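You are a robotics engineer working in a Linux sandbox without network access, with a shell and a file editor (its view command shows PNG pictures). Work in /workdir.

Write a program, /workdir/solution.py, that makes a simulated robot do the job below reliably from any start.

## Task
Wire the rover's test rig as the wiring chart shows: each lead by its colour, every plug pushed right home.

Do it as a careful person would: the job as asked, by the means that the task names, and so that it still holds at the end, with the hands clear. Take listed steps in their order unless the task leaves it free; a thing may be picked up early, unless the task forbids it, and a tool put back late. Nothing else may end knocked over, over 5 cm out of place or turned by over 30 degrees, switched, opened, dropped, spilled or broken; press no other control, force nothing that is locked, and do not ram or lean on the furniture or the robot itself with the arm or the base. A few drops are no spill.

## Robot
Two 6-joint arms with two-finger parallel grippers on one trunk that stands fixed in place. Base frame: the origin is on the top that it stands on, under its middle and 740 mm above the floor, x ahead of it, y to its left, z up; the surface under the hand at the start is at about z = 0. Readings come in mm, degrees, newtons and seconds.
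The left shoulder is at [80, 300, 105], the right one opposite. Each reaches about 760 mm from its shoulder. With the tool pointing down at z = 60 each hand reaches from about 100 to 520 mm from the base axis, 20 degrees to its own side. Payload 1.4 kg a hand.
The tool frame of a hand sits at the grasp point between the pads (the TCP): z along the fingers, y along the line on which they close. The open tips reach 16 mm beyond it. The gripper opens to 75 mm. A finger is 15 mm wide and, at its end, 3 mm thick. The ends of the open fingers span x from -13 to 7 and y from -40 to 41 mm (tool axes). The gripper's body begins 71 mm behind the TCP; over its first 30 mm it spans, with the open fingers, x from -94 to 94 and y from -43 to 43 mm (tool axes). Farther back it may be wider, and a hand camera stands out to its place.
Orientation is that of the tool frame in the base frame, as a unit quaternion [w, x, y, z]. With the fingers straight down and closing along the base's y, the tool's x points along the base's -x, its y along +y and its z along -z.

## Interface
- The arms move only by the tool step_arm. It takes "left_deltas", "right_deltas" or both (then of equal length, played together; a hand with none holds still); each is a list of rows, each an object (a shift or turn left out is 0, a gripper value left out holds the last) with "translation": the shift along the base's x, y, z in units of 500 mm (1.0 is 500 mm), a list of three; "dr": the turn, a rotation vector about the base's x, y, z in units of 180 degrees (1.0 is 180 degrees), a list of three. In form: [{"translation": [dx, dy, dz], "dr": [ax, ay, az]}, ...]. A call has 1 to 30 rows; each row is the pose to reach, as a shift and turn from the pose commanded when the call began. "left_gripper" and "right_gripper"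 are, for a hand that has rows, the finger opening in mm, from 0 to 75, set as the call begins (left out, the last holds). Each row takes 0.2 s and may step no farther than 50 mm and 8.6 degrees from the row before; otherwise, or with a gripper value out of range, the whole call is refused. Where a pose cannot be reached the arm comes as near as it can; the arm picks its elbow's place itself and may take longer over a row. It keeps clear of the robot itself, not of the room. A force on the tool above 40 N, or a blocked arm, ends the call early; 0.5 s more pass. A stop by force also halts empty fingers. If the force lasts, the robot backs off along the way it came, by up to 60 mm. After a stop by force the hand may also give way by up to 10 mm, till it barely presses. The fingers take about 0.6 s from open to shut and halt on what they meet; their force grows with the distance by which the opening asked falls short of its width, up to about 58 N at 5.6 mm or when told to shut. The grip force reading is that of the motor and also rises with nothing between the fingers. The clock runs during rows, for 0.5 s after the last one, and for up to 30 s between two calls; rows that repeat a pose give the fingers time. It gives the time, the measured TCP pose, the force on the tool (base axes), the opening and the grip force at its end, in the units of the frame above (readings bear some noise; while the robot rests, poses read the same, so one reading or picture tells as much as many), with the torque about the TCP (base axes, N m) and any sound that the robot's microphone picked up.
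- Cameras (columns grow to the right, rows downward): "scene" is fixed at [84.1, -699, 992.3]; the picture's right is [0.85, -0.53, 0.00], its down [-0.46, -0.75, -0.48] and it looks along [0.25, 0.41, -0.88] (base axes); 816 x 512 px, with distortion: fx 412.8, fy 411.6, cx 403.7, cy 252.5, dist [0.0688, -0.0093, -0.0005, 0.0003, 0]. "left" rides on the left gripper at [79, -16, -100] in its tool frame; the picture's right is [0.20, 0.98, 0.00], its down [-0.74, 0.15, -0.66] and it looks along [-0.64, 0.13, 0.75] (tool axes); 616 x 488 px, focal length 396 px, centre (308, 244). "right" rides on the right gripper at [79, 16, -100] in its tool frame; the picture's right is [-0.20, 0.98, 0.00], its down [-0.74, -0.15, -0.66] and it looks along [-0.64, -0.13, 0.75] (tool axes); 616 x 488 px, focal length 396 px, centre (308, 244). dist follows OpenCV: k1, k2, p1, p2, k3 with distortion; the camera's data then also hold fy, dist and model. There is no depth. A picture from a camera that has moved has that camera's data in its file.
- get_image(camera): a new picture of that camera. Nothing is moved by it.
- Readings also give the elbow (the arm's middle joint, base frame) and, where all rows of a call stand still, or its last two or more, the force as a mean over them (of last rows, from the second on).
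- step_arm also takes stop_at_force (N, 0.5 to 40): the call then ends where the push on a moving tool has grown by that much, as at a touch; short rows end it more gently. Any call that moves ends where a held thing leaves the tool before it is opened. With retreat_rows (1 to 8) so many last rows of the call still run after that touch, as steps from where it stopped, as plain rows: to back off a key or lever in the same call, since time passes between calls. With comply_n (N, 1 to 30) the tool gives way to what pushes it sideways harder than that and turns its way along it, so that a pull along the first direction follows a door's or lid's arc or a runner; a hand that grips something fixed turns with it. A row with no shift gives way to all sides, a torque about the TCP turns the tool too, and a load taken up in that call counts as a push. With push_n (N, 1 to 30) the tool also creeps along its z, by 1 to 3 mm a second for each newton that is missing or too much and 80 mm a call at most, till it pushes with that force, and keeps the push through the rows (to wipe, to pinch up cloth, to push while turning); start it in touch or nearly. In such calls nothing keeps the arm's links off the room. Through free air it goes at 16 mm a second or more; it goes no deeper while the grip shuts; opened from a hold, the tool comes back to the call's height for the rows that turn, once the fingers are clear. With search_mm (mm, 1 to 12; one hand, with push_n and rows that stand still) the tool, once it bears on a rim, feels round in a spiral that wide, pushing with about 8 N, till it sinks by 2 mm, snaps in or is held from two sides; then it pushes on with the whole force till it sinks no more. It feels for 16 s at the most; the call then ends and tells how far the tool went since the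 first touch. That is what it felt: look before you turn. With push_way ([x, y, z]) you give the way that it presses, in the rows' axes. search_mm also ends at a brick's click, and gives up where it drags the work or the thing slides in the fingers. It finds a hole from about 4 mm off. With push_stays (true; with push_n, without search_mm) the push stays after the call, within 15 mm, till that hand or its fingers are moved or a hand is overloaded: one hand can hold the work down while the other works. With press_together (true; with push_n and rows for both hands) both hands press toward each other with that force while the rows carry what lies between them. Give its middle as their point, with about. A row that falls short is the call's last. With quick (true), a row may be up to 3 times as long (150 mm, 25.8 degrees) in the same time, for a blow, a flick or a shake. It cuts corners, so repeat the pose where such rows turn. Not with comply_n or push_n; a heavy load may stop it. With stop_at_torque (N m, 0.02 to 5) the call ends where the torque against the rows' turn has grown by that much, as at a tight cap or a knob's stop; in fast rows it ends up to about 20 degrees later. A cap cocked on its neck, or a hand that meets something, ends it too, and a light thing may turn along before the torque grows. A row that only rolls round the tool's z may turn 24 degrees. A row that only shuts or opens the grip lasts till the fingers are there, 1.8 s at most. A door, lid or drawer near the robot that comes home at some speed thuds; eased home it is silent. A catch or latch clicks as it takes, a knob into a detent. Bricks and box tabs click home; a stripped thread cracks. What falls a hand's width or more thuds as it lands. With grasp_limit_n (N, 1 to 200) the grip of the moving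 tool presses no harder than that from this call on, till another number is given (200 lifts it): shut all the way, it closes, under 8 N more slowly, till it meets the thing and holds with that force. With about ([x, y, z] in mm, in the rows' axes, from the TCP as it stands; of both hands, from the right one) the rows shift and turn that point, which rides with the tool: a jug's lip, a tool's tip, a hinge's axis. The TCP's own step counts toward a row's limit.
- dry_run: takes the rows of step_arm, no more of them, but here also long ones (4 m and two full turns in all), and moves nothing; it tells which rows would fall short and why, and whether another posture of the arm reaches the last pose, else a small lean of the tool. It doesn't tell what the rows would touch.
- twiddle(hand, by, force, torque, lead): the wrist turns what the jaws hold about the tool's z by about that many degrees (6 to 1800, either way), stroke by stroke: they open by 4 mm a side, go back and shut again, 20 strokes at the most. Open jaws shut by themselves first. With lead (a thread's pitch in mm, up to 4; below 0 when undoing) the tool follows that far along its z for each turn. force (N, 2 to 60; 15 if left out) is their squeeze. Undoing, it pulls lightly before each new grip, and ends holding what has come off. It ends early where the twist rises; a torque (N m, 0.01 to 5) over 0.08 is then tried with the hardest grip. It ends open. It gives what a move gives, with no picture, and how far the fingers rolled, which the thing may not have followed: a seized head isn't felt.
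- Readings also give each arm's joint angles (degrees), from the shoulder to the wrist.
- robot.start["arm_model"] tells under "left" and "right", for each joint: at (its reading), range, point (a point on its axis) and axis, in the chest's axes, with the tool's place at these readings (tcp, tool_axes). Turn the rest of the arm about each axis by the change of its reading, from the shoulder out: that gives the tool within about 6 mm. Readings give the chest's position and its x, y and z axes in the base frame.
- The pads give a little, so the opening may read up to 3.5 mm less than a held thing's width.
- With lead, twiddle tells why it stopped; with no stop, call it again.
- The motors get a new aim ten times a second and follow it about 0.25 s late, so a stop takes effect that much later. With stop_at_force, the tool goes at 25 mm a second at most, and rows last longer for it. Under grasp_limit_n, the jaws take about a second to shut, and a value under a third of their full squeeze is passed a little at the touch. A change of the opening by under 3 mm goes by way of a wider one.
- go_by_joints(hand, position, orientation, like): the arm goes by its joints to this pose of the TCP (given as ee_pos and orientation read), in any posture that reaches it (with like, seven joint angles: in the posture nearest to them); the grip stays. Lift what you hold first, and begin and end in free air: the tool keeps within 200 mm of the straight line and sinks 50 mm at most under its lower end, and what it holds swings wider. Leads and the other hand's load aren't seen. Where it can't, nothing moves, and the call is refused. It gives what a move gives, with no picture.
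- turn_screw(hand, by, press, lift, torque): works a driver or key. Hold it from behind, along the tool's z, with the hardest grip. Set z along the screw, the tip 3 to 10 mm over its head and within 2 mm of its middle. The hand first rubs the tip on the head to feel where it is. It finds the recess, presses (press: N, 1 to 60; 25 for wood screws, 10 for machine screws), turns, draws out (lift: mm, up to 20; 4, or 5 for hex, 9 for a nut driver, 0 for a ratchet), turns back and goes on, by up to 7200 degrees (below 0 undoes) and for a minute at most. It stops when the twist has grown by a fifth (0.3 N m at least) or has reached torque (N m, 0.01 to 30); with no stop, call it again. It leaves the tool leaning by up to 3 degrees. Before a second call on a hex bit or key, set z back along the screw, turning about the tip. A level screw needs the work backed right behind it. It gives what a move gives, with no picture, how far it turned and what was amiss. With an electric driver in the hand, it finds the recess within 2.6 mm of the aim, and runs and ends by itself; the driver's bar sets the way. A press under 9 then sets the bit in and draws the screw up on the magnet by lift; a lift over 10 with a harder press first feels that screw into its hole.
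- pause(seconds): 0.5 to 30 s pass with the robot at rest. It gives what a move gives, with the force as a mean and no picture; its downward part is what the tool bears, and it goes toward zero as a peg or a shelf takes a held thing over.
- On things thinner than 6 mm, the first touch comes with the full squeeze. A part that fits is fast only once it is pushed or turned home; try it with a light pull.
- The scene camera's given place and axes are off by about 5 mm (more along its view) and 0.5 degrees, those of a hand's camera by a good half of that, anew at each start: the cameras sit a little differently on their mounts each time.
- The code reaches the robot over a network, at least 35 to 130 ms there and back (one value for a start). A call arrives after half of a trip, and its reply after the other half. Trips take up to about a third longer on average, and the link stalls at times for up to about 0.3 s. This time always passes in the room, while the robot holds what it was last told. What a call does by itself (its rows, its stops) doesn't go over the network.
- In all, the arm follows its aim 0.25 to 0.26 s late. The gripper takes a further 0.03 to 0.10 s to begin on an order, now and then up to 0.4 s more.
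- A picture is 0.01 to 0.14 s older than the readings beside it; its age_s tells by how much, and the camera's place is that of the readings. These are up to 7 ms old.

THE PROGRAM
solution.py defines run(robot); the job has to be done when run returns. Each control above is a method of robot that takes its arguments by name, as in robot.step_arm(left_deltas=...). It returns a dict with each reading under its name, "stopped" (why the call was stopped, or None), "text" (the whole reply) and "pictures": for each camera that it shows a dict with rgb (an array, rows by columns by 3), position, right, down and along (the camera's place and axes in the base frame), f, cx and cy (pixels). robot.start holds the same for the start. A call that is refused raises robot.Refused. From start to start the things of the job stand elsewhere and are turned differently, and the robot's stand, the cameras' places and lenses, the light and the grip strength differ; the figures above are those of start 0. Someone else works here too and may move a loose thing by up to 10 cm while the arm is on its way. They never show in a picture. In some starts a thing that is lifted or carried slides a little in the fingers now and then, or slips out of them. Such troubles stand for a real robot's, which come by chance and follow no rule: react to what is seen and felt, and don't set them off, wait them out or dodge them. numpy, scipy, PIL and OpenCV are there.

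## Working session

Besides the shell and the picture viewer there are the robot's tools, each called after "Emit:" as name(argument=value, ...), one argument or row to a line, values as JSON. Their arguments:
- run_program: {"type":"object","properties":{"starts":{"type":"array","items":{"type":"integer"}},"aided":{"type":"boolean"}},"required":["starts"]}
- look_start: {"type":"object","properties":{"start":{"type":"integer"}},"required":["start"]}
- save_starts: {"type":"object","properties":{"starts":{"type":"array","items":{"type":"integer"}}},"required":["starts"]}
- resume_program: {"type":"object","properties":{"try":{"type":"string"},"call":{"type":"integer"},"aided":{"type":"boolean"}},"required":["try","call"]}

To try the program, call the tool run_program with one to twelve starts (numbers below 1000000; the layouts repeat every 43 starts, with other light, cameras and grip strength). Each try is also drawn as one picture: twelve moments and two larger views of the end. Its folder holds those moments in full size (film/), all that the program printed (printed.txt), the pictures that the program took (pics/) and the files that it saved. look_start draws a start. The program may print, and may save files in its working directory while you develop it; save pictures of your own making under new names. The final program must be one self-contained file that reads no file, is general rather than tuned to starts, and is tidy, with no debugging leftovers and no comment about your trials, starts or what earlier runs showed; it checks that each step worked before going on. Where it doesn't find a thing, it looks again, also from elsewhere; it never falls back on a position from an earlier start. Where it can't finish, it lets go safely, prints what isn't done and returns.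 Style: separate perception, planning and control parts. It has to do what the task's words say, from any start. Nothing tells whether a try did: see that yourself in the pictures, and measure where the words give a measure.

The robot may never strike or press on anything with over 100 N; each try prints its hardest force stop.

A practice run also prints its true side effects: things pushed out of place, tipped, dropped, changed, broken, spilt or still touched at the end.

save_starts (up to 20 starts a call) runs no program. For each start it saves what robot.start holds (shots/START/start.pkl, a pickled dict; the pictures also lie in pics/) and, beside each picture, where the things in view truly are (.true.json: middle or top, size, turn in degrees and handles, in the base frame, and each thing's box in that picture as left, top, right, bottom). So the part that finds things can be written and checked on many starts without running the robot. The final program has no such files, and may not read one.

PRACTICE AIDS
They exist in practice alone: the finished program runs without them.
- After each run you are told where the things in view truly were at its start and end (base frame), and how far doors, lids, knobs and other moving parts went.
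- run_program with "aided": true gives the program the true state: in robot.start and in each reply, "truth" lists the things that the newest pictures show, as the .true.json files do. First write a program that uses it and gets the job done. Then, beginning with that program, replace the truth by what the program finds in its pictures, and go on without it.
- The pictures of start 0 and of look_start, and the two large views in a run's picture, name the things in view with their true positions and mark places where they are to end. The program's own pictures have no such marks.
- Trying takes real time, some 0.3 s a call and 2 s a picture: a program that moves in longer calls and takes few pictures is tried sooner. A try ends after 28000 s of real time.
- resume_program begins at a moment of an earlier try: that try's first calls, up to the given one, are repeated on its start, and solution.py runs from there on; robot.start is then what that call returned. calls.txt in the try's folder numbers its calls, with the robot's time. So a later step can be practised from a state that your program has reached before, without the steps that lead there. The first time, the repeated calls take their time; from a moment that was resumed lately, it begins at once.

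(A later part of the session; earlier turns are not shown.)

```bash
cd /workdir; cat src/74_insert.py src/80_job.py; cat dev/hooks.py dev/tr.py
```

```text
class Insertion:
    """Puts the held plug into a socket.

    The joints stop a little at random, but the readings tell where. So the tip is set over the hole by
    repeated run-ups of two joints and let down by the shoulder alone. It first lands beside the hole, which
    tells how far the plug is from the camera. Each miss is measured in a picture.
    """

    TURRET, SHOULDER, WRIST = 0, 1, 3
    HOVERS, LANDINGS = 4, 6

    def __init__(self, handler, arm, colour, socket):
        self.handler, self.scout, self.planner = handler, handler.scout, handler.planner
        self.arm, self.colour, self.socket = arm, colour, socket
        self.pivot, self.doubt = vec(6, 0, 10.5), 3
        self.views, self.held = [], None
        self.lags, self.rest = [arm.LAG], None

    @property
    def hole(self):
        return self.scout.room.rig.at(SOCKETS[self.socket])

    @property
    def ball(self):
        """The middle of the pin's round tip, in the tool frame."""
        return self.held.point(TIP_BALL)

    @property
    def lean(self):
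        return norm(turn_of(uprighted(self.arm.pose.R, self.held) @ self.arm.pose.R.T))

    def look(self):
        """Fit the held plug to a new picture, and to the last ones unless it has slid; tell if the rig was seen."""
        view = self.arm.look()
        registered = self.scout.register(view)
        self.held = fit_held([view], self.colour, self.pivot, self.doubt)
        if self.views:
            pooled = fit_held(self.views + [view], self.colour, self.pivot, self.doubt)
            if edge_match(view, pooled) > 0.9 * edge_match(view, self.held) or self.held.score < 0.5:
                self.held = pooled
            else:
                self.views = []
        self.views = self.views[-2:] + [view]
        return registered

    def plug_sits_well(self):
        """Whether the plug was made out, at a slant and a depth in the fingers that will do."""
        return (self.held.score > 0.4 and WORK_SLANTS[0] < slant_of(self.held) < WORK_SLANTS[1]
                and 5 < grip_spot(self.held) < 26)

    def run(self):
        for _ in range(self.HOVERS):
            self._hover(self._approach())
            if self._find_hole() and self._push():
                return
            if not self.handler.pull_out(self.arm, self.held):
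                return
            self.doubt = 2
        raise Setback(f"the {self.colour} plug would not go into socket {SOCKET_NAMES[self.socket]}")

    def _upright(self):
        if not self.plug_sits_well():
            raise Setback(f"the {self.colour} plug sits badly in the fingers")
        axes = self.planner.upright(self.arm.side, self.arm.mount, self.held, self.socket)
        if axes is None:
            raise Setback(f"socket {SOCKET_NAMES[self.socket]} is out of reach")
        return axes

    def _approach(self):
        """Bring the plug down on the camera's side of the socket, from where it can shove arching leads aside."""
        height = 22
        for _ in range(4):
            hole, axes = self.hole, self._upright()
            back = unit(axes[:, 0] * vec(1, 1, 0)) * (14 + height / 2)
            self.handler.tow(self.arm, self.colour, Pose.placing(self.held.tip, hole + UP * height + back, axes))
            registered = self.look()
            if registered and norm(self.hole - hole) < 10:
                return uprighted(axes, self.held)
            height = 22 if registered else 75
        raise Setback(f"socket {SOCKET_NAMES[self.socket]} could not be made out")

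    def _hover(self, axes):
        """Hold the plug so that the shoulder alone will set it down upright beside the hole."""
        arm, tip = self.arm, self.held.tip
        q = arm.joints_for(Pose.placing(tip, self.hole + axes[:, 1] * 6, axes))
        q[self.SHOULDER] += 8 / jacobian(arm.side, q, tip)[2, self.SHOULDER]
        hover = arm.calibration.tool(arm.side, q)
        arm.line(hover, tip, 8)
        arm.settle(hover, tip, 2)
        self.rest = (arm.command + arm.joints) / 2

    def _find_hole(self):
        """Set the tip down till it sinks into the hole; give up if the plug comes to lean, or rests on a lead."""
        tip, pose = self.ball, self.arm.pose
        goal = self._read(tip) + self.hole + pose.R[:, 1] * 6 + UP * PIN_RADIUS - pose.at(tip)
        for landing in range(self.LANDINGS):
            aimed = self._aim(tip, goal, 0.3 if landing else 1.5)
            if self._lower(tip, goal[2] - (2.5 if landing else 9)):
                return landing > 0
            miss = self._measure_miss()
            if miss is None:
                return False
            if miss[2] > 1.3 and norm(miss[:2]) < 3:
                return True
            if self.lean > 5.5:
                return False
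            goal = self._landing(aimed, tip, self._read(tip)[2]) + miss
            self._rise(tip, goal[2] + 3.5)
        return False

    def _push(self):
        """Push the plug in; tell whether it is deep enough to stand by itself."""
        snaps = self.arm.link.count("snap")
        self.handler.push_home(self.arm, self.held)
        if self.arm.link.count("snap") > snaps:
            return True
        self.look()
        front = self.views[-1].tool.at(self.held.point(0)) - self.hole
        return self.held.score > 0.4 and front[2] < 6.5 and norm(front[:2]) < 2.5

    def _read(self, point):
        """Where the readings put a point of the tool."""
        return forward(self.arm.side, self.arm.joints).at(point)

    def _landing(self, q, tip, height):
        """Where, by the readings, the shoulder alone brings the tip down to a height."""
        spot, way = forward(self.arm.side, q).at(tip), jacobian(self.arm.side, q, tip)[:, self.SHOULDER]
        return spot + way * (height - spot[2]) / way[2]

    def _still(self):
        """A command that leaves the joints where they are, and does not follow those that a lead pulls on."""
        steering = np.isin(range(6), (self.TURRET, self.SHOULDER, self.WRIST))
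        return np.where(steering, (self.arm.command + self.arm.joints) / 2, self.rest)

    def _aim(self, tip, goal, within):
        """Run up with the turret and the wrist till the tip would land on the goal; give the joints' readings."""
        arm, steering = self.arm, [self.TURRET, self.SHOULDER, self.WRIST]
        for run_up in range(12):
            q = arm.joints
            slope = jacobian(arm.side, q, tip)[:, steering]
            turns = np.zeros(6)
            turns[steering] = np.linalg.solve(slope, goal - self._landing(q, tip, goal[2]))
            off = np.zeros(6)
            off[steering] = np.abs(turns[steering]) * np.linalg.norm(slope[:2], axis=0)
            moving = (off > within * (1 + run_up / 10)) | (run_up == 0)
            moving &= np.isin(range(6), (self.TURRET, self.WRIST))
            if not moving.any():
                break
            lag, still = np.nanmean(self.lags[-12:] + [arm.LAG], axis=0), self._still()
            back = np.minimum(turns, 0) - 0.5
            arm.play([np.where(moving, q + step, still)
                      for step in (back - lag, back - lag, back + lag, *[turns + lag] * 3)])
            self.lags.append(np.where(moving, arm.command - arm.joints, np.nan))
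        return arm.joints

    def _lower(self, tip, floor):
        """Let the tip down till it bears on something; tell whether it got below the floor instead."""
        arm, shoulder, command = self.arm, np.eye(6)[self.SHOULDER], self._still()
        command[self.SHOULDER] = arm.joints[self.SHOULDER] + arm.LAG[self.SHOULDER]
        free_lag = arm.LAG[self.SHOULDER] + 0.3
        while True:
            height = self._read(tip)[2]
            command = command + 0.45 * shoulder
            arm.play([command - 0.22 * shoulder, command])
            lag = (command - arm.joints)[self.SHOULDER]
            if self._read(tip)[2] < floor:
                return True
            if height - self._read(tip)[2] > 1.6:
                free_lag = lag
            elif lag > min(free_lag + 0.8, 2.6):
                return False

    def _measure_miss(self):
        """The way from the resting tip to the hole's mouth; None if it is not made out or not down on the rig."""
        if not self.look() or self.held.score < 0.4:
            return None
        view, mouth = self.views[-1], self.hole + UP * PIN_RADIUS
        if view.tool.at(self.ball)[2] > mouth[2] + 8:
            return None
        on_top = view.on_level(view.project(self.ball, view.mount), mouth[2])
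        if norm(mouth - on_top) < 3.5:
            return mouth - view.tool.at(self.ball)
        self.pivot, self.doubt = self.held.middle + view.tool.local(on_top) - self.ball, 0.4
        self.held = fit_held(self.views, self.colour, self.pivot, self.doubt, [slant_of(self.held)])
        return mouth - on_top

    def _rise(self, tip, height):
        """Take the load off the tip and lift it by the shoulder."""
        arm, command = self.arm, self._still()
        rate = jacobian(arm.side, arm.joints, tip)[2, self.SHOULDER]
        command[self.SHOULDER] = arm.joints[self.SHOULDER] - arm.LAG[self.SHOULDER]
        for _ in range(5):
            short = height - self._read(tip)[2]
            if short < 1:
                return
            command[self.SHOULDER] += short / rate
            arm.play([command.copy()] * 2)


# ======================================================================================
# The job
# ======================================================================================

class Job:
    """Wires one lead after another. After a setback it frees the hands, looks again and goes on."""

    STEPS_PER_LEAD, CHECKS = 16, 4

    def __init__(self, robot):
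        self.link = Link(robot)
        calibration = Calibration()
        calibration.guess_rig(Pose(vec(270, 0, 0), rot_z(-90)))
        self.arms = {side: Arm(self.link, side, calibration) for side in SIDES}
        self.room = Room(calibration)
        self.planner = Planner(self.room)
        self.scout = Scout(self.arms, self.room, self.planner)
        self.handler = Handler(self.scout)
        self.wiring, self.layouts, self.in_hand = None, {}, None
        self.hints = {colour: [] for colour in COLOURS}
        self.steps = dict.fromkeys(COLOURS, 0)
        self.misses = dict.fromkeys(COLOURS, 0)
        self.pops_explained = 0

    @property
    def worker(self):
        return self.scout.worker

    def unfinished(self):
        """The leads that are not wired yet, in the order of work: one that is begun, then from the middle out."""
        def rank(colour):
            return (self.steps[colour] // 8, self.room.anchor(colour) is None,
                    np.abs(SOCKETS[list(self.wiring[colour]), 0]).max())
        return sorted((colour for colour, sockets in self.wiring.items()
                       if any(self.room.seated.get(socket) != colour for socket in sockets)), key=rank)

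    def run(self):
        self.survey()
        for _ in range(self.CHECKS):
            self.wire()
            if self.check():
                break
        else:
            raise GiveUp("not every plug was seen to be right home")
        if self.unfinished():
            raise GiveUp("there were too many setbacks")

    def survey(self):
        self.scout.measure_cameras()
        self.scout.find_rig()
        self.scout.calibrate()
        self.wiring = self.scout.read_chart()
        self.scout.calibrate_helper()
        self.scout.search(COLOURS, self.scout.table_spots())

    def wire(self):
        while self.unfinished() and self.steps[self.unfinished()[0]] < self.STEPS_PER_LEAD:
            colour = self.unfinished()[0]
            self.steps[colour] += 1
            try:
                if self.room.anchor(colour) is None:
                    self.first_end(colour)
                else:
                    self.second_end(colour)
            except Setback as setback:
                self.recover(colour, setback)

    def check(self):
        """Look at the seated plugs, and push the doubtful ones again; tell whether there were none.

        An empty socket looks much like a white plug, so those are felt for after a stray pop.
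        """
        stray_pop, self.pops_explained = self.link.count("pop") > self.pops_explained, self.link.count("pop")
        doubtful = [(self.room.seated[socket], socket) for socket, gap in self.scout.seated_gaps().items()
                    if gap is None or gap > 1.2 or (stray_pop and self.room.seated[socket] == "white")]
        sound = True
        for colour, socket in doubtful:
            try:
                sound &= self.handler.push_again(self.worker, colour, socket)
            except Setback as setback:
                sound = False
                self.recover(colour, setback)
        return sound and self.link.count("pop") == self.pops_explained

    def first_end(self, colour):
        """Seat one end of a loose lead, or bring the lead within the worker's reach."""
        self.scout.search([colour], self.hints[colour] + self.scout.table_spots())
        ends = self.room.plugs[colour]
        if not ends:
            raise Setback(f"the {colour} lead was not found")
        choices = [(grasp, end) for end in ends for grasp in [self.planner.grasp(self.worker.side, end, True)] if grasp]
        if not choices:
            return self.relay(colour, ends)
        grasp, end = min(choices, key=lambda choice: choice[0].cost + self.planner.chance.random()
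                         + max(0, 30 - self.room.crowding(colour, choice[1].middle)) / 10)
        layout = self.plan_layout(colour, self.wiring[colour])
        slant = self.take(end, grasp)
        self.handler.lay_out(self.worker, layout)
        self.seat(colour, layout.socket, slant)

    def second_end(self, colour):
        """Seat the free end of a lead; if it cannot be taken, lay the lead out anew."""
        anchor, layout = self.room.anchor(colour), self.layouts[colour]
        if layout.socket != anchor:
            layout = self.plan_layout(colour, [anchor])
        self.scout.search([colour], self.scout.tether_spots(anchor, layout.free_end.middle), 240)
        ends = self.room.plugs[colour]
        grasp = self.planner.grasp(self.worker.side, ends[0], True) if ends else None
        if grasp is None or self.misses[colour] >= 3:
            return self.lay_out_anew(colour, anchor)
        slant = self.take(ends[0], grasp)
        self.seat(colour, next(socket for socket in self.wiring[colour] if socket != anchor), slant)

    def relay(self, colour, ends):
        plan = self.planner.relay(self.worker.side, ends)
        if plan is None:
            raise Setback(f"neither arm reaches the {colour} lead")
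        end, grasp, laid, dragged = plan
        self.handler.relay(self.arms[grasp.side], end, grasp, laid)
        self.room.plugs[colour] = [laid] + ([dragged] if dragged else [other for other in ends if other is not end])

    def lay_out_anew(self, colour, anchor):
        self.misses[colour] = 0
        self.handler.unplug(self.worker, colour, anchor)
        self.in_hand, self.room.plugs[colour] = colour, []
        self.pops_explained += 1
        layout = self.plan_layout(colour, self.wiring[colour])
        self.handler.lay_out(self.worker, layout)
        self.seat(colour, layout.socket, None)

    def plan_layout(self, colour, sockets):
        layout = self.planner.layout(self.worker.side, colour, sockets) or self.layouts.get(colour)
        if layout is None:
            raise Setback(f"there is no room to lay the {colour} lead out")
        self.layouts[colour] = layout
        return layout

    def take(self, plug, grasp):
        """Pick a plug up for work; give its slant in the hand."""
        plug, grasp = self.handler.pick(self.worker, plug, grasp)
        self.in_hand, self.room.plugs[plug.colour] = plug.colour, []
        return grasp.slant(plug)

    def seat(self, colour, socket, slant):
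        """Swivel the held plug, unless its slant is None, then push it home and let go."""
        for _ in range(3):
            if slant is not None:
                self.handler.swivel(self.worker, slant, self.layouts[colour])
            insertion = Insertion(self.handler, self.worker, colour, socket)
            insertion.look()
            slant = slant_of(insertion.held) if insertion.held.score > 0.55 else -45
            if insertion.plug_sits_well() or slant > WORK_SLANTS[0]:
                break
        insertion.run()
        self.room.seated[socket], self.in_hand, self.misses[colour] = colour, None, 0
        self.handler.leave_home(self.worker, colour, socket)

    def recover(self, colour, setback):
        print(f"Trying again: {setback}.")
        self.misses[colour] += 1
        self.free_hands()
        lowest = min((arm.pose.p for arm in self.arms.values()), key=lambda place: place[2])
        self.hints[colour] = [vec(lowest[0], lowest[1], BODY_RADIUS)]
        if colour in self.layouts:
            self.hints[colour].append(self.layouts[colour].free_end.middle)
        self.room.plugs[colour] = []
        self.scout.find_rig_again()

    def free_hands(self):
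        """Put down what a hand still holds, and raise the open hands."""
        colour, self.in_hand = self.in_hand, None
        for arm in self.arms.values():
            with suppress(Setback):
                if colour is not None and arm is self.worker and arm.holds_plug:
                    arm.grip_firmly()
                    self.handler.lift(arm, 100)
                    self.handler.put_down(arm, self.layouts[colour])
            with suppress(Setback):
                if arm.opening < SOCKET_OPENING + 3 or arm.pose.p[2] < 60:
                    self.handler.let_go(arm)

    def finish(self):
        self.free_hands()
        for arm in self.arms.values():
            with suppress(Setback):
                self.scout.park(arm)


def run(robot):
    job = Job(robot)
    try:
        job.run()
        print("Every lead is wired as the chart shows.")
    except (GiveUp, Setback) as reason:
        left = COLOURS if job.wiring is None else job.unfinished()
        print(f"Not done, since {reason}. Still to be wired: {', '.join(left) or 'none'}.")
    job.finish()

# ---------------------------------------------------------------- development hooks
import pickle, os, time as _time
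np.set_printoptions(precision=1,suppress=True,linewidth=220)
class Dev:
    n=0; rigs=[]; views=[]; truth=[]; link=None; calls=0
def say(*a): print(f'[{Dev.calls}]',*a)
class Spy:
    def __init__(s,r): s._r=r; s.start=r.start; s.Refused=r.Refused
    def __getattr__(s,k):
        f=getattr(s._r,k)
        def g(**a):
            Dev.calls+=1; r=f(**a)
            if k=='get_image': Dev.truth=r.get('truth') or []; Dev.rigs=Dev.rigs or [t for t in Dev.truth if t['name']=='test rig']
            for l in r.get('text','').splitlines():
                if k!='dry_run' and ('heard' in l or 'reach' in l): say('   !',l[:200])
            if r.get('stopped'): say('   ! stopped',r['stopped'])
            return r
        return g
_look=Arm.look
def look(self):
    v=_look(self); import traceback
    d=dict(rgb=cv2.imencode('.png',v.rgb.astype('u1'))[1],f=v.f,centre=v.centre,side=v.side,joints=v.joints,mount=(v.mount.p,v.mount.R),opening=v.opening,
           tool=(v.tool.p,v.tool.R),state=self.calibration.state.copy(),truth=Dev.truth,who=[f.name for f in traceback.extract_stack()[-5:-1]],call=Dev.calls)
    os.makedirs('views',exist_ok=True); pickle.dump(d,open(f'views/{Dev.calls:04d}.pkl','wb')); return v
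Arm.look=look
def true_plugs(col,cal=None):
    out=[]
    for t in Dev.truth:
        if t['name']==col+' jack plug':
            a,b=t['yaw']+90,t['tilt']; out.append((vec(*t['centre']),vec(sin(b)*cos(a),sin(b)*sin(a),cos(b))))
    return out
def trace(cls,*names):
    for n in names:
        def wrap_(f,n=n):
            def g(self,*a,**k):
                say('>',n,*[short(x) for x in a]); t=_time.process_time()
                try: r=f(self,*a,**k)
                except Setback as e: say('  SETBACK in',n,e); raise
                if r is not None: say('  <',n,short(r),'%.0fs'%(_time.process_time()-t))
                return r
            return g
        setattr(cls,n,wrap_(getattr(cls,n)))
def short(x):
    if isinstance(x,Plug): return f'{x.colour}{x.middle} y{x.yaw:.0f} d{x.dip:.0f} s{x.score:.2f}'
    if isinstance(x,Arm): return x.side
    if isinstance(x,Grasp): return f'G({x.side} t{x.tilt} {"away" if x.pin_away else "toward"})'
    if isinstance(x,Swivel): return f'S({Dev.room.rig.local(x.corner)} y{x.yaw:.0f} a{x.slant:.0f} t{x.last_tilt})'
    if isinstance(x,Pose): return f'P({x.p})'
    if isinstance(x,View): return 'view'
    if isinstance(x,(tuple,list)): return '['+' '.join(short(y) for y in x[:6])+']'
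    if isinstance(x,float): return '%.2f'%x
    return str(x)[:60]
def true_rig():
    r=Dev.rig_truth; return Pose(vec(*r['centre'][:2],0)+rot_z(r['yaw'])@[0,-60,0],rot_z(r['yaw']))
def held_true(arm,col,fresh=True):
    "true centre (s=11) and pin direction of the held plug, in my world frame"
    if fresh: arm.link.robot.get_image(camera=arm.side); Dev.calls-=0
    P=arm.pose; W=Dev.room.rig@true_rig().inverse()
    for t in Dev.truth:
        if t['name']==col+' jack plug' and norm(W.at(vec(*t['centre']))-P.p)<45:
            f=level(heading(np.cross(P.R[:,1],UP))); return W.at(vec(*t['centre'])),t['tilt'],f
def held_truth(arm,col,msg=''):
    r=held_true(arm,col); P=arm.pose
    if r is None: return say('   truth',msg,'not seen; w',arm.opening)
    tilt=angle_of(P.R[:,2]@r[2],-P.R[2,2]); say('   truth',msg,'centre in tool',P.local(r[0]),'slant %.0f (or %.0f)'%(tilt-r[1],tilt+r[1]),'w',arm.opening,arm.squeeze)
def set_world(room,robot):
    T=[t for t in (robot.start.get('truth') or [])+Dev.rigs if t['name']=='test rig']; Dev.room=room
    if T: Dev.rig_truth=T[0]; say('rig error',room.rig.p-true_rig().p,'%.1f'%wrap(heading(room.rig.R[:,0])-T[0]['yaw']))
def after(cls,name,fn):
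    f=getattr(cls,name)
    def g(self,*a,**k):
        r=f(self,*a,**k); fn(self,r,*a); return r
    setattr(cls,name,g)
import builtins
_log=None
def say(*a):
    global _log
    _log=_log or open('log.txt','w'); builtins.print(f'[{Dev.calls}]',*a,file=_log,flush=True)
T0=_time.time()
def clock(): return 't%.0f w%.0f c%.0f'%(Dev.job.link.reply['time'],_time.time()-T0,_time.process_time())
def print(*a): say('**',*a,clock()); builtins.print(f'[{Dev.calls}]',*a)
def hs(h): return 'slant %.1f s %.1f x %.1f y %.1f sc %.2f'%(slant_of(h),grip_spot(h),h.middle[0]+(10.5-h.middle[2])*h.axis[0]/h.axis[2],h.middle[1],h.score)
def rl(p): return Dev.room.rig.local(p).round(0)
_short=short
def short(x):
    if isinstance(x,Layout): return f'L({SOCKET_NAMES[x.socket]} end {rl(x.free_end.middle)[:2]})'
    if isinstance(x,Plug): return f'{x.colour}{x.middle.round(0)} rig{rl(x.middle)[:2]} y{x.yaw:.0f} d{x.dip:.0f} s{x.score:.2f}'
    return _short(x) if not isinstance(x,(tuple,list)) else '['+' '.join(short(y) for y in x[:6])+']'
def true_gaps():
    return ' '.join('%s%.1f'%(t['name'][0],t['centre'][2]-50.5) for t in Dev.truth if t['name'].endswith('jack plug') and 45<t['centre'][2]<66)
_sw=Handler.swivel
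def _swivel(self,arm,slant,layout):
    f=Planner.swivel
    def g(s,*a):
        r=f(s,*a); say('  swivel',short(r)); return r
    Planner.swivel=g
    try: _sw(self,arm,slant,layout)
    finally: Planner.swivel=f
Handler.swivel=_swivel
_press=Arm.press
def press(self,point,way,axes):
    for force,step in _press(self,point,way,axes):
        say('      press',way[2],force,'step %.1f depth %.1f'%(step,TOP-self.pose.at(point)[2]),'w',self.opening,'F',self.link.reply[self.side+'_contact_force'],'turn',turn_of(self.pose.R@axes.T)); yield force,step
Arm.press=press
after(Insertion,'_aim',lambda s,r,tip,goal,w: setattr(s,'note','aim %s h %.1f lean %.1f'%((s._landing(r,tip,goal[2])-goal)[:2],s._read(tip)[2]-goal[2],s.lean)))
after(Insertion,'_lower',lambda s,r,tip,floor: say('    ',s.note,'lower',r,'%.1f'%(s._read(tip)[2]-floor)) if r else setattr(s,'note',s.note+' lag %.1f'%(s.arm.command-s.arm.joints)[1]))
after(Insertion,'_measure_miss',lambda s,r: say('    ',s.note,'miss',r if r is None else s.scout.room.rig.R.T@r,hs(s.held),len(s.views),'lean %.1f'%s.lean))
after(Insertion,'_push',lambda s,r: say('    PUSH',r,s.colour,SOCKET_NAMES[s.socket],hs(s.held),clock()))
after(Insertion,'_approach',lambda s,r: say('    approach',hs(s.held),'turn %.0f'%wrap(heading(-r[:,0])-heading(s.scout.room.rig.R[:,1]))))
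_il=Insertion.look
def il(s):
    first=s.held is None; r=_il(s)
    if first: say('   sits',s.plug_sits_well(),hs(s.held))
    return r
Insertion.look=il
_sg=standing_gap
def standing_gap(view,colour,hole):
    r=_sg(view,colour,hole)
    if not Dev.audit: say('    gap',colour,r,'true',true_gaps())
    return r
Dev.audit=False
_gaps=Scout.seated_gaps
def gaps(s):
    Dev.audit=True; r=_gaps(s); Dev.audit=False; say('AUDIT',r,'true',true_gaps(),clock()); return r
Scout.seated_gaps=gaps
after(Arm,'grip_firmly',lambda s,r: None if s.holds_plug else say('   grip',s.opening,s.squeeze,'at',s.pose.at(GRIP_POINT)))
after(Scout,'register',lambda s,r,v: None if r or (v.sample(v.clear,s.room.rig.at(MARKS[None]))>.9).sum()<5 else say('   (not registered)'))
after(Scout,'read_chart',lambda s,r: say('chart',s.room.chart.p,'%.0f'%heading(s.room.chart.R[:,0]),r))
after(Scout,'calibrate',lambda s,r: say('rig',s.room.rig.p,'%.0f'%heading(s.room.rig.R[:,0]),s.worker.side,clock()))
after(Scout,'find_rig_again',lambda s,r: say('rig',s.room.rig.p,'%.0f'%heading(s.room.rig.R[:,0])))
after(Scout,'search',lambda s,r,cols,*a: [say('search',short(s.room.plugs[c])) for c in cols])
trace(Handler,'pick','relay','lay_out','unplug','put_down','push_again')
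_init=Job.__init__
def _job(self,robot):
    Dev.job=self; _init(self,Spy(robot)); Dev.room=self.room
Job.__init__=_job
def capped(f):
    def g(self,*a):
        if _time.time()>DEADLINE or Dev.setbacks>=MAX_SETBACKS: raise GiveUp('dev cap')
        return f(self,*a)
    return g
Dev.setbacks=0
after(Job,'recover',lambda s,r,*a: setattr(Dev,'setbacks',Dev.setbacks+1))
Job.first_end=capped(Job.first_end); Job.second_end=capped(Job.second_end)
```

```bash
cd /workdir; cut -c1-190 runs/042_start0/log.txt | grep -v "press -1" | head -150
```

```text
[19] rig [ 254.3 -187.1    0. ] -71 right t26 w39 c7
[23] chart [ 495.5 -257.6   -3. ] -85 {'red': (1, 5), 'green': (3, 6), 'blue': (4, 9), 'yellow': (0, 7), 'white': (2, 8)}
[46] search [red[ 640. -566.    5.] rig[476. 245.] y-20 d-0 s0.82 red[ 360. -467.    4.] rig[294.  10.] y160 d-0 s0.80]
[46] search [green[ 200. -524.    6.] rig[ 297. -159.] y175 d0 s0.87 green[ 496. -549.    6.] rig[415. 114.] y-5 d-1 s0.86]
[46] search [blue[311. 273.   4.] rig[-424.  198.] y177 d-0 s0.78 blue[595. 258.   5.] rig[-319.  463.] y-3 d0 s0.72]
[46] search [yellow[420. 168.   5.] rig[-289.  268.] y16 d0 s0.84 yellow[141.  88.   5.] rig[-301.  -21.] y-166 d-0 s0.82]
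[46] search [white[598. 116.   5.] rig[-184.  421.] y-5 d0 s0.77 white[317. 150.   4.] rig[-304.  165.] y171 d-0 s0.71]
[46] search [green[ 200. -524.    6.] rig[ 297. -159.] y175 d0 s0.87 green[ 496. -549.    6.] rig[415. 114.] y-5 d-1 s0.86]
[46] > pick right green[ 496. -549.    6.] rig[415. 114.] y-5 d-1 s0.86 G(right t22 away)
[60]   < pick [green[ 496. -549.    5.] rig[415. 114.] y-5 d0 s0.80 G(right t22 away)] 1s
[60] > lay_out right L(D end [-106. -126.])
[64]   swivel S([150. -41.   0.] y18 a-68 t34)
[87]    sits True slant 2.9 s 15.3 x 6.8 y 0.3 sc 0.90
[89]     approach slant 3.1 s 13.5 x 7.9 y 0.5 sc 0.85 turn -0
[97]      aim [ 1. -0.] h 7.5 lean 2.2 lag 1.4 miss [ 4.9 -2.4  0. ] slant 3.9 s 16.1 x 6.2 y 0.1 sc 0.86 3 lean 0.2
[104]      aim [0.1 0.3] h 3.5 lean 0.3 lower True -0.4
[107]    ! heard: snap
[109]     PUSH True green D slant 3.9 s 16.1 x 6.2 y 0.1 sc 0.86 t177 w260 c23
[112]     gap green None true g0.5
[117] search [green[ 101. -212.    9.] rig[ -29. -155.] y110 d14 s0.90]
[117] > unplug right green 3
[119]     gap green -0.25 true g0.5
[127]       press 1.0 3 step 0.3 depth -15.8 w 11.2 F [0.4, 1.0, -3.1] turn [ 0.  -0.1 -0. ]
[128]       press 1.0 7 step 0.3 depth -16.1 w 11.2 F [-1.0, 0.1, -6.2] turn [-0.1 -0.1 -0. ]
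[129]       press 1.0 11 step 1.8 depth -17.9 w 11.2 F [-0.9, 0.6, -8.3] turn [ 0.  -0.1 -0. ]
[130]    ! heard: pop
[130]       press 1.0 15 step 24.9 depth -42.8 w 11.2 F [-0.2, 0.9, -3.4] turn [ 1.4 -4.3  0. ]
[131] > lay_out right L(D end [ 185. -118.])
[135]    sits False slant 26.9 s 9.5 x 6.8 y 1.5 sc 0.39
[135]   swivel S([150. -41.   0.] y18 a-45 t34)
[153]    sits True slant 12.6 s 14.5 x 1.6 y 0.3 sc 0.74
[155]     approach slant 12.8 s 14.2 x 1.9 y 0.3 sc 0.70 turn -0
[165]      aim [0.  0.7] h 7.6 lean 2.3 lag 1.5 miss [5.4 0.1 0. ] slant 13.0 s 14.5 x 1.5 y 0.3 sc 0.69 3 lean 0.2
[175]      aim [ 0.2 -0.3] h 4.6 lean 1.4 lower True -0.4
[178]    ! heard: snap
[181]     PUSH True green D slant 13.0 s 14.5 x 1.5 y 0.3 sc 0.69 t284 w426 c34
[184]     gap green None true g0.5
[187] search [green[ 214. -394.    8.] rig[ 179. -106.] y-72 d5 s0.87]
[187] > pick right green[ 214. -394.    8.] rig[ 179. -106.] y-72 d5 s0.87 G(right t14 away)
[200]   < pick [green[ 215. -395.    7.] rig[ 180. -104.] y-73 d-1 s0.83 G(right t14 away)] 2s
[200]   swivel None
[200] ** Trying again: there is no room to swivel the green plug. t311 w457 c39
[202] > put_down right L(D end [ 186. -117.])
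[208] rig [ 257.4 -190.9    0. ] -72
[210] search [green[ 198. -385.    8.] rig[ 165. -118.] y-72 d5 s0.86]
[210] > pick right green[ 198. -385.    8.] rig[ 165. -118.] y-72 d5 s0.86 G(right t14 away)
[222]   < pick [green[ 199. -387.    6.] rig[ 167. -117.] y-73 d-1 s0.84 G(right t14 away)] 1s
[222]   swivel None
[222] ** Trying again: there is no room to swivel the green plug. t350 w517 c44
[224] > put_down right L(D end [ 185. -117.])
[230] rig [ 257.5 -191.     0. ] -72
[232] search [green[ 202. -394.    8.] rig[ 175. -117.] y-73 d5 s0.87]
[232] > pick right green[ 202. -394.    8.] rig[ 175. -117.] y-73 d5 s0.87 G(right t14 away)
[245]   < pick [green[ 203. -396.    5.] rig[ 178. -116.] y-74 d-1 s0.86 G(right t14 away)] 2s
[245]   swivel None
[245] ** Trying again: there is no room to swivel the green plug. t390 w577 c49
[247] > put_down right L(D end [ 185. -117.])
[253] rig [ 257.5 -191.     0. ] -72
[255] search [green[ 198. -382.    9.] rig[ 162. -116.] y-70 d7 s0.88]
[255] > unplug right green 3
[257]     gap green 0.0 true g0.5
[263]       press 1.0 3 step 0.3 depth -15.8 w 10.8 F [-1.5, -2.7, -6.7] turn [-0.  -0.   0.1]
[264]       press 1.0 7 step 1.0 depth -16.8 w 10.8 F [0.5, -0.4, -7.9] turn [-0.1 -0.1  0.1]
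[265]       press 1.0 11 step 2.4 depth -19.2 w 10.8 F [-0.3, -0.6, -13.1] turn [ 0.1 -0.2  0.1]
[266]    ! heard: pop
[266]       press 1.0 15 step 24.6 depth -43.9 w 10.8 F [-1.4, -0.6, -2.8] turn [ 1.5 -4.4 -0.5]
[267] > lay_out right L(D end [-106. -127.])
[271]    sits True slant 9.4 s 13.7 x 1.4 y 0.6 sc 0.45
[273]     approach slant 10.7 s 13.1 x 2.5 y 0.6 sc 0.59 turn -0
[282]      aim [-1.6  0.1] h 6.7 lean 1.9 lag 1.3 miss [4.  0.1 0. ] slant 11.2 s 14.5 x 1.2 y 0.3 sc 0.56 3 lean 0.1
[291]      aim [-0.2 -0.2] h 4.7 lean 1.2 lower True -1.6
[294]    ! heard: snap
[297]     PUSH True green D slant 11.2 s 14.5 x 1.2 y 0.3 sc 0.56 t477 w742 c57
[300]     gap green 0.5 true g0.5
[303] search [green[ 125. -143.    9.] rig[ -87. -110.] y84 d13 s0.87]
[303] > unplug right green 3
[305]     gap green -0.25 true g0.5
[312]       press 1.0 3 step 0.2 depth -17.1 w 11.1 F [-1.0, -1.2, -4.9] turn [-0.1 -0.  -0.1]
[313]       press 1.0 7 step 0.6 depth -17.7 w 11.1 F [-0.3, 0.7, -7.0] turn [-0.  -0.   0.1]
[314]       press 1.0 11 step 2.3 depth -20.0 w 11.1 F [-0.2, -0.4, -13.8] turn [ 0.  -0.1  0. ]
[315]    ! heard: pop
[315]       press 1.0 15 step 24.8 depth -44.8 w 11.1 F [-1.2, -1.9, -3.8] turn [ 1.5 -4.7 -0.2]
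[316] > lay_out right L(D end [-106. -126.])
[320]    sits False slant -3.6 s 17.7 x 4.2 y 0.3 sc 0.40
[320]   swivel S([-36.  -28.   18.5] y18 a-45 t34)
[339]    sits True slant 11.7 s 15.7 x 3.2 y 0.3 sc 0.59
[341]     approach slant 10.4 s 14.1 x 4.7 y 0.5 sc 0.67 turn -0
[353]      aim [-0.7 -1.1] h 6.2 lean 1.6 lag 1.9 miss [ 3.4  0.8 -1. ] slant 10.8 s 14.8 x 4.0 y 0.4 sc 0.69 3 lean 1.1
[365]      aim [-0.1 -0.6] h 3.1 lean 0.6 lower True -0.5
[368]    ! heard: snap
[370]     PUSH True green D slant 10.8 s 14.8 x 4.0 y 0.4 sc 0.69 t590 w962 c66
[373]     gap green None true g0.5
[376] search [green[ 109. -120.    8.] rig[-114. -118.] y99 d11 s0.85]
[376] > unplug right green 3
[378]     gap green None true g0.5
[386]       press 1.0 3 step 0.1 depth -14.7 w 10.9 F [-0.3, -0.7, -3.5] turn [0. 0. 0.]
[387]       press 1.0 7 step 0.6 depth -15.2 w 10.9 F [1.7, -0.5, -6.1] turn [-0.1 -0.1 -0. ]
[388]       press 1.0 11 step 2.8 depth -18.0 w 10.9 F [0.4, 0.0, -13.0] turn [ 0.2 -0.2  0. ]
[389]    ! heard: pop
[389]       press 1.0 15 step 24.2 depth -42.3 w 10.9 F [0.9, 0.7, -1.1] turn [ 1.6 -4.2  0.1]
[390] > lay_out right L(D end [ 163. -141.])
[394]    sits True slant 12.0 s 15.1 x -2.4 y -0.2 sc 0.69
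[396]     approach slant 10.6 s 11.1 x 1.7 y 0.2 sc 0.60 turn 0
[407]      aim [-0.5 -1.4] h 6.7 lean 1.7 lag 1.8 miss [ 4.4 -2.1  0. ] slant 11.0 s 13.6 x -0.6 y 0.1 sc 0.66 3 lean 0.5
[414]      aim [0.  0.1] h 4.2 lean 0.3 lower True -0.2
[417]    ! heard: snap
[420]     PUSH True green D slant 11.0 s 13.6 x -0.6 y 0.1 sc 0.66 t668 w1088 c74
[423]     gap green None true g0.5
[424] search [white[598. 116.   5.] rig[-186.  420.] y-5 d0 s0.77 white[317. 150.   4.] rig[-306.  163.] y171 d-0 s0.71]
[424] > relay left white[317. 150.   4.] rig[-306.  163.] y171 d-0 s0.71 G(left t7 toward) white[134.  10.   6.] rig[-230.  -55.] y-160 d-0 s0.00
[424] > pick left white[317. 150.   4.] rig[-306.  163.] y171 d-0 s0.71 G(left t7 toward)
[435]   < pick [white[313. 150.   3.] rig[-307.  159.] y170 d-1 s0.79 G(left t0 toward)] 1s
[440] search [white[134.  10.   6.] rig[-230.  -55.] y-160 d-0 s0.00 white[418.  75.   6.] rig[-203.  236.] y13 d0 s0.00]
[440] > pick right white[418.  75.   6.] rig[-203.  236.] y13 d0 s0.00 G(right t22 away)
[452]   < pick [white[417.  82.   2.] rig[-211.  237.] y10 d1 s0.63 G(right t22 away)] 1s
[452] > lay_out right L(LIGHT STRIP end [256.  88.])
[455]   swivel S([150. -41.   0.] y18 a-67 t34)
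[478]    sits True slant 4.0 s 15.2 x 7.2 y 0.4 sc 0.92
[480]     approach slant 3.5 s 12.6 x 9.0 y 0.7 sc 0.89 turn -0
[489]      aim [ 0.3 -0.4] h 6.7 lean 1.5 lag 2.2 miss [ 3.  -2.1  0. ] slant 4.2 s 14.2 x 7.9 y 0.4 sc 0.86 3 lean 0.6
[501]      aim [-0.  -0.2] h 4.6 lean 0.1 lower True -1.0
[504]    ! heard: snap
[506]     PUSH True white LIGHT STRIP slant 4.2 s 14.2 x 7.9 y 0.4 sc 0.86 t800 w1309 c83
[509]     gap white 0.75 true w0.5 g0.5
[512] search [white[ 407. -446.    8.] rig[288.  63.] y-61 d11 s0.86]
[512] > pick right white[ 407. -446.    8.] rig[288.  63.] y-61 d11 s0.86 G(right t7 away)
[523]    grip 0.1 44.5 at [ 410.6 -447.    16.7]
[523]   SETBACK in pick the fingers did not close on the white plug alone
[523] ** Trying again: the fingers did not close on the white plug alone. t823 w1336 c85
[528] rig [ 257.5 -191.5    0. ] -72
[530] search [white[ 405. -445.    7.] rig[287.  61.] y-61 d9 s0.86]
[530] > pick right white[ 405. -445.    7.] rig[287.  61.] y-61 d9 s0.86 G(right t14 away)
[541]   < pick [white[ 405. -447.    8.] rig[289.  60.] y-63 d-1 s0.83 G(right t22 away)] 1s
[541]   swivel S([150. -41.   0.] y18 a-69 t34)
[565]    sits True slant 1.5 s 11.6 x 8.0 y 0.4 sc 0.78
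[567]     approach slant 1.0 s 9.7 x 9.3 y 0.7 sc 0.93 turn -0
[582]      aim [0.8 0.2] h 8.1 lean 2.3 lag 2.0 miss [ 5.4 -3.3  0. ] slant 1.1 s 12.1 x 7.9 y 0.4 sc 0.89 3 lean 0.7
[593]      aim [0.1 0.2] h 3.6 lean 0.7 lower True -0.6
[596]    ! heard: snap
[599]     PUSH True white C slant 1.1 s 12.1 x 7.9 y 0.4 sc 0.89 t931 w1534 c91
[602]     gap white 0.25 true w0.5 w0.5 g0.5
[603] search [yellow[420. 168.   5.] rig[-291.  266.] y16 d0 s0.84 yellow[141.  88.   5.] rig[-301.  -23.] y-166 d-0 s0.82]
[603] > pick right yellow[420. 168.   5.] rig[-291.  266.] y16 d0 s0.84 G(right t40 away)
[605]   SETBACK in pick the yellow plug lies out of reach
[605] ** Trying again: the yellow plug lies out of reach. t941 w1552 c93
[607] rig [ 257.6 -191.4    0. ] -72
[612] search [yellow[422. 168.   6.] rig[-290.  270.] y13 d-0 s0.85 yellow[145.  88.   7.] rig[-300.  -19.] y-165 d0 s0.82]
[612] > pick right yellow[422. 168.   6.] rig[-290.  270.] y13 d-0 s0.85 G(right t40 away)
[615]   SETBACK in pick the yellow plug lies out of reach
[615] ** Trying again: the yellow plug lies out of reach. t963 w1574 c97
```

```bash
cd /workdir; cat dev/lib.py vw.py vz.py 2>/dev/null || cat dev/lib.py dev/vw.py dev/vz.py; ls dev; cat dev/p1.py
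```

```text
import glob,pickle,sys,time,json; sys.path.insert(0,'/workdir'); from mont import mont
for f in sorted(glob.glob('/workdir/src/*.py')): exec(compile(open(f).read(),f,'exec'))
np.set_printoptions(precision=2,suppress=True,linewidth=200)
def bgr(v,g=1.): return np.ascontiguousarray(np.clip(v.rgb[:,:,::-1]*g,0,255).astype('u1'))
def draw(im,v,p,col=(0,255,0),txt=''):
    px=np.clip(v.project(p.point([-14,0,16,28,46])),-999,2000).astype(int); cv2.line(im,px[0],px[-1],col,1); cv2.circle(im,px[0],2,(0,0,255),-1); cv2.circle(im,px[1],2,(255,0,0),-1)
    P,_=pixels_round(v,p); 
    if len(P):
        d=outline_distance(v,p,P); e=P[np.abs(d)<.6]; im[e[:,1],e[:,0]]=col
    cv2.putText(im,txt,px[2]+[14,0],0,.45,col,1)
def loadview(f):
    d=pickle.load(open(f,'rb')); v=View(dict(rgb=cv2.imdecode(d['rgb'],1),f=d['f'],cx=d['centre'][0]+.5,cy=d['centre'][1]+.5),d['side'],d['joints'],Pose(*d['mount']),d['opening']); v.tool=Pose(*d['tool']); v.d=d; v.rig=Calibration._rig(d['state']); return v
import glob,pickle,sys,time,json; sys.path.insert(0,'/workdir'); from mont import mont
for f in sorted(glob.glob('/workdir/src/*.py')): exec(compile(open(f).read(),f,'exec'))
np.set_printoptions(precision=2,suppress=True,linewidth=200)
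def bgr(v,g=1.): return np.ascontiguousarray(np.clip(v.rgb[:,:,::-1]*g,0,255).astype('u1'))
def draw(im,v,p,col=(0,255,0),txt=''):
    px=np.clip(v.project(p.point([-14,0,16,28,46])),-999,2000).astype(int); cv2.line(im,px[0],px[-1],col,1); cv2.circle(im,px[0],2,(0,0,255),-1); cv2.circle(im,px[1],2,(255,0,0),-1)
    P,_=pixels_round(v,p); 
    if len(P):
        d=outline_distance(v,p,P); e=P[np.abs(d)<.6]; im[e[:,1],e[:,0]]=col
    cv2.putText(im,txt,px[2]+[14,0],0,.45,col,1)
def loadview(f):
    d=pickle.load(open(f,'rb')); v=View(dict(rgb=cv2.imdecode(d['rgb'],1),f=d['f'],cx=d['centre'][0]+.5,cy=d['centre'][1]+.5),d['side'],d['joints'],Pose(*d['mount']),d['opening']); v.tool=Pose(*d['tool']); v.d=d; v.rig=Calibration._rig(d['state']); return v
# vw.py run cols scale first last : montage of saved views
exec(open('/workdir/dev/lib.py').read())
run,cols,k=sys.argv[1],int(sys.argv[2]),float(sys.argv[3]); a,b=int(sys.argv[4]),int(sys.argv[5])
ims=[]
for f in sorted(glob.glob(f'/workdir/runs/{run}*/views/*.pkl')):
    n=int(f[-8:-4])
    if a<=n<=b:
        v=loadview(f); im=cv2.resize(bgr(v,float(sys.argv[6]) if len(sys.argv)>6 else 1),None,fx=k,fy=k,interpolation=cv2.INTER_AREA); cv2.putText(im,f"{n} {v.side[0]} {v.d['who'][-2]}",(4,12),0,.42,(0,255,255),1); ims.append(im)
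mont(ims,cols,'/workdir/v/m.png')
# vz.py run cols scale x y w h gain calls... : zoom of saved views
exec(open('/workdir/dev/lib.py').read())
run,cols,k=sys.argv[1],int(sys.argv[2]),float(sys.argv[3]); x,y,w,h=map(int,sys.argv[4:8]); g=float(sys.argv[8]); ims=[]
for n in sys.argv[9:]:
    v=loadview(glob.glob(f'/workdir/runs/{run}*/views/{int(n):04d}.pkl')[0]); im=cv2.resize(bgr(v,g)[y:y+h,x:x+w],None,fx=k,fy=k,interpolation=cv2.INTER_CUBIC); cv2.putText(im,n,(4,12),0,.42,(0,255,255),1); ims.append(im)
mont(ims,cols,'/workdir/v/m.png')
arm0.py
b1.py
b2.py
base.py
body.pkl
c1.py
c2.py
cal1.pkl
cal1.py
cal2.py
cap.py
db.py
e1.py
e10.py
e11.py
e12.py
e13.py
e14.py
e15.py
e16.py
e17.py
e18.py
e19.py
e2.py
e3.py
e4.py
e5.py
e6.py
e7.py
e8.py
e9.py
ed.py
f1.py
f2.py
f3.py
f4.py
f5.py
h1.py
h2.py
h3.py
hooks.py
k1.py
kin.py
kp.py
lib.py
lint.py
m1.py
p1.py
pl.py
rect.py
s1.py
s2.py
side.py
smoke.py
t1.py
t2.pkl
t2.py
t3.py
t4.py
t5.py
t6.py
t7.py
t8.py
tr.py
u1.py
u2.py
u3.py
u4.py
u5.py
u6.py
u7.py
u8.py
vis0.py
vo.py
vw.py
vz.py
x0.py
x1.py
exec(open('/workdir/dev/lib.py').read())
WIRING=dict(green=(3,6),white=(2,8),yellow=(0,7),red=(1,5),blue=(4,9))
for s in map(int,sys.argv[1:]):
    T=[t for c in('scene','left','right') for t in json.load(open(f'shots/{s}/pics/000_{c}.true.json'))['things']]; N={t['name']:t for t in T}
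    if 'test rig' not in N: continue
    cal=Calibration(); r=N['test rig']; cal.guess_rig(Pose(vec(*r['centre'][:2],0)+rot_z(r['yaw'])@[0,-60,0],rot_z(r['yaw']))); room=Room(cal); P=Planner(room); W='right' if r['centre'][1]<0 else 'left'
    room.chart=room.likely_chart; out=[]; mount=loadview('runs/038_start12/views/0085.pkl').mount
    for c,ss in WIRING.items():
        t=time.time(); L=P.layout(W,c,ss); t=time.time()-t
        if L is None: out.append(c+' None'); room.seated.update({k:c for k in ss}); continue
        ups=[P.upright(W,mount,Plug(c,GRIP_POINT,rot_y(a)@UP),L.socket) is not None for a in (0,15,30)]
        room.seated[L.socket]=c; g=P.grasp(W,L.free_end,True); sw=g and P.swivel(W,g.slant(L.free_end),L.free_end.middle,L.socket); o=[k for k in ss if k!=L.socket][0]
        ups+=[P.upright(W,mount,Plug(c,GRIP_POINT,rot_y(a)@UP),o) is not None for a in (0,15,30)]; room.seated[o]=c
        I=lambda p:','.join('%d'%x for x in cal.rig.local(p)[:2].round())
        out.append(f"{c[0]}{L.socket} ({I(L.free_end.middle)}) t{g and g.tilt} sw{sw and (I(sw.corner),round(wrap(sw.yaw-r['yaw'])),sw.last_tilt)} {'' if all(ups) else ''.join('01'[u] for u in ups)} {t:.0f}s".replace("'",''))
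    print(s,' | '.join(out))
```

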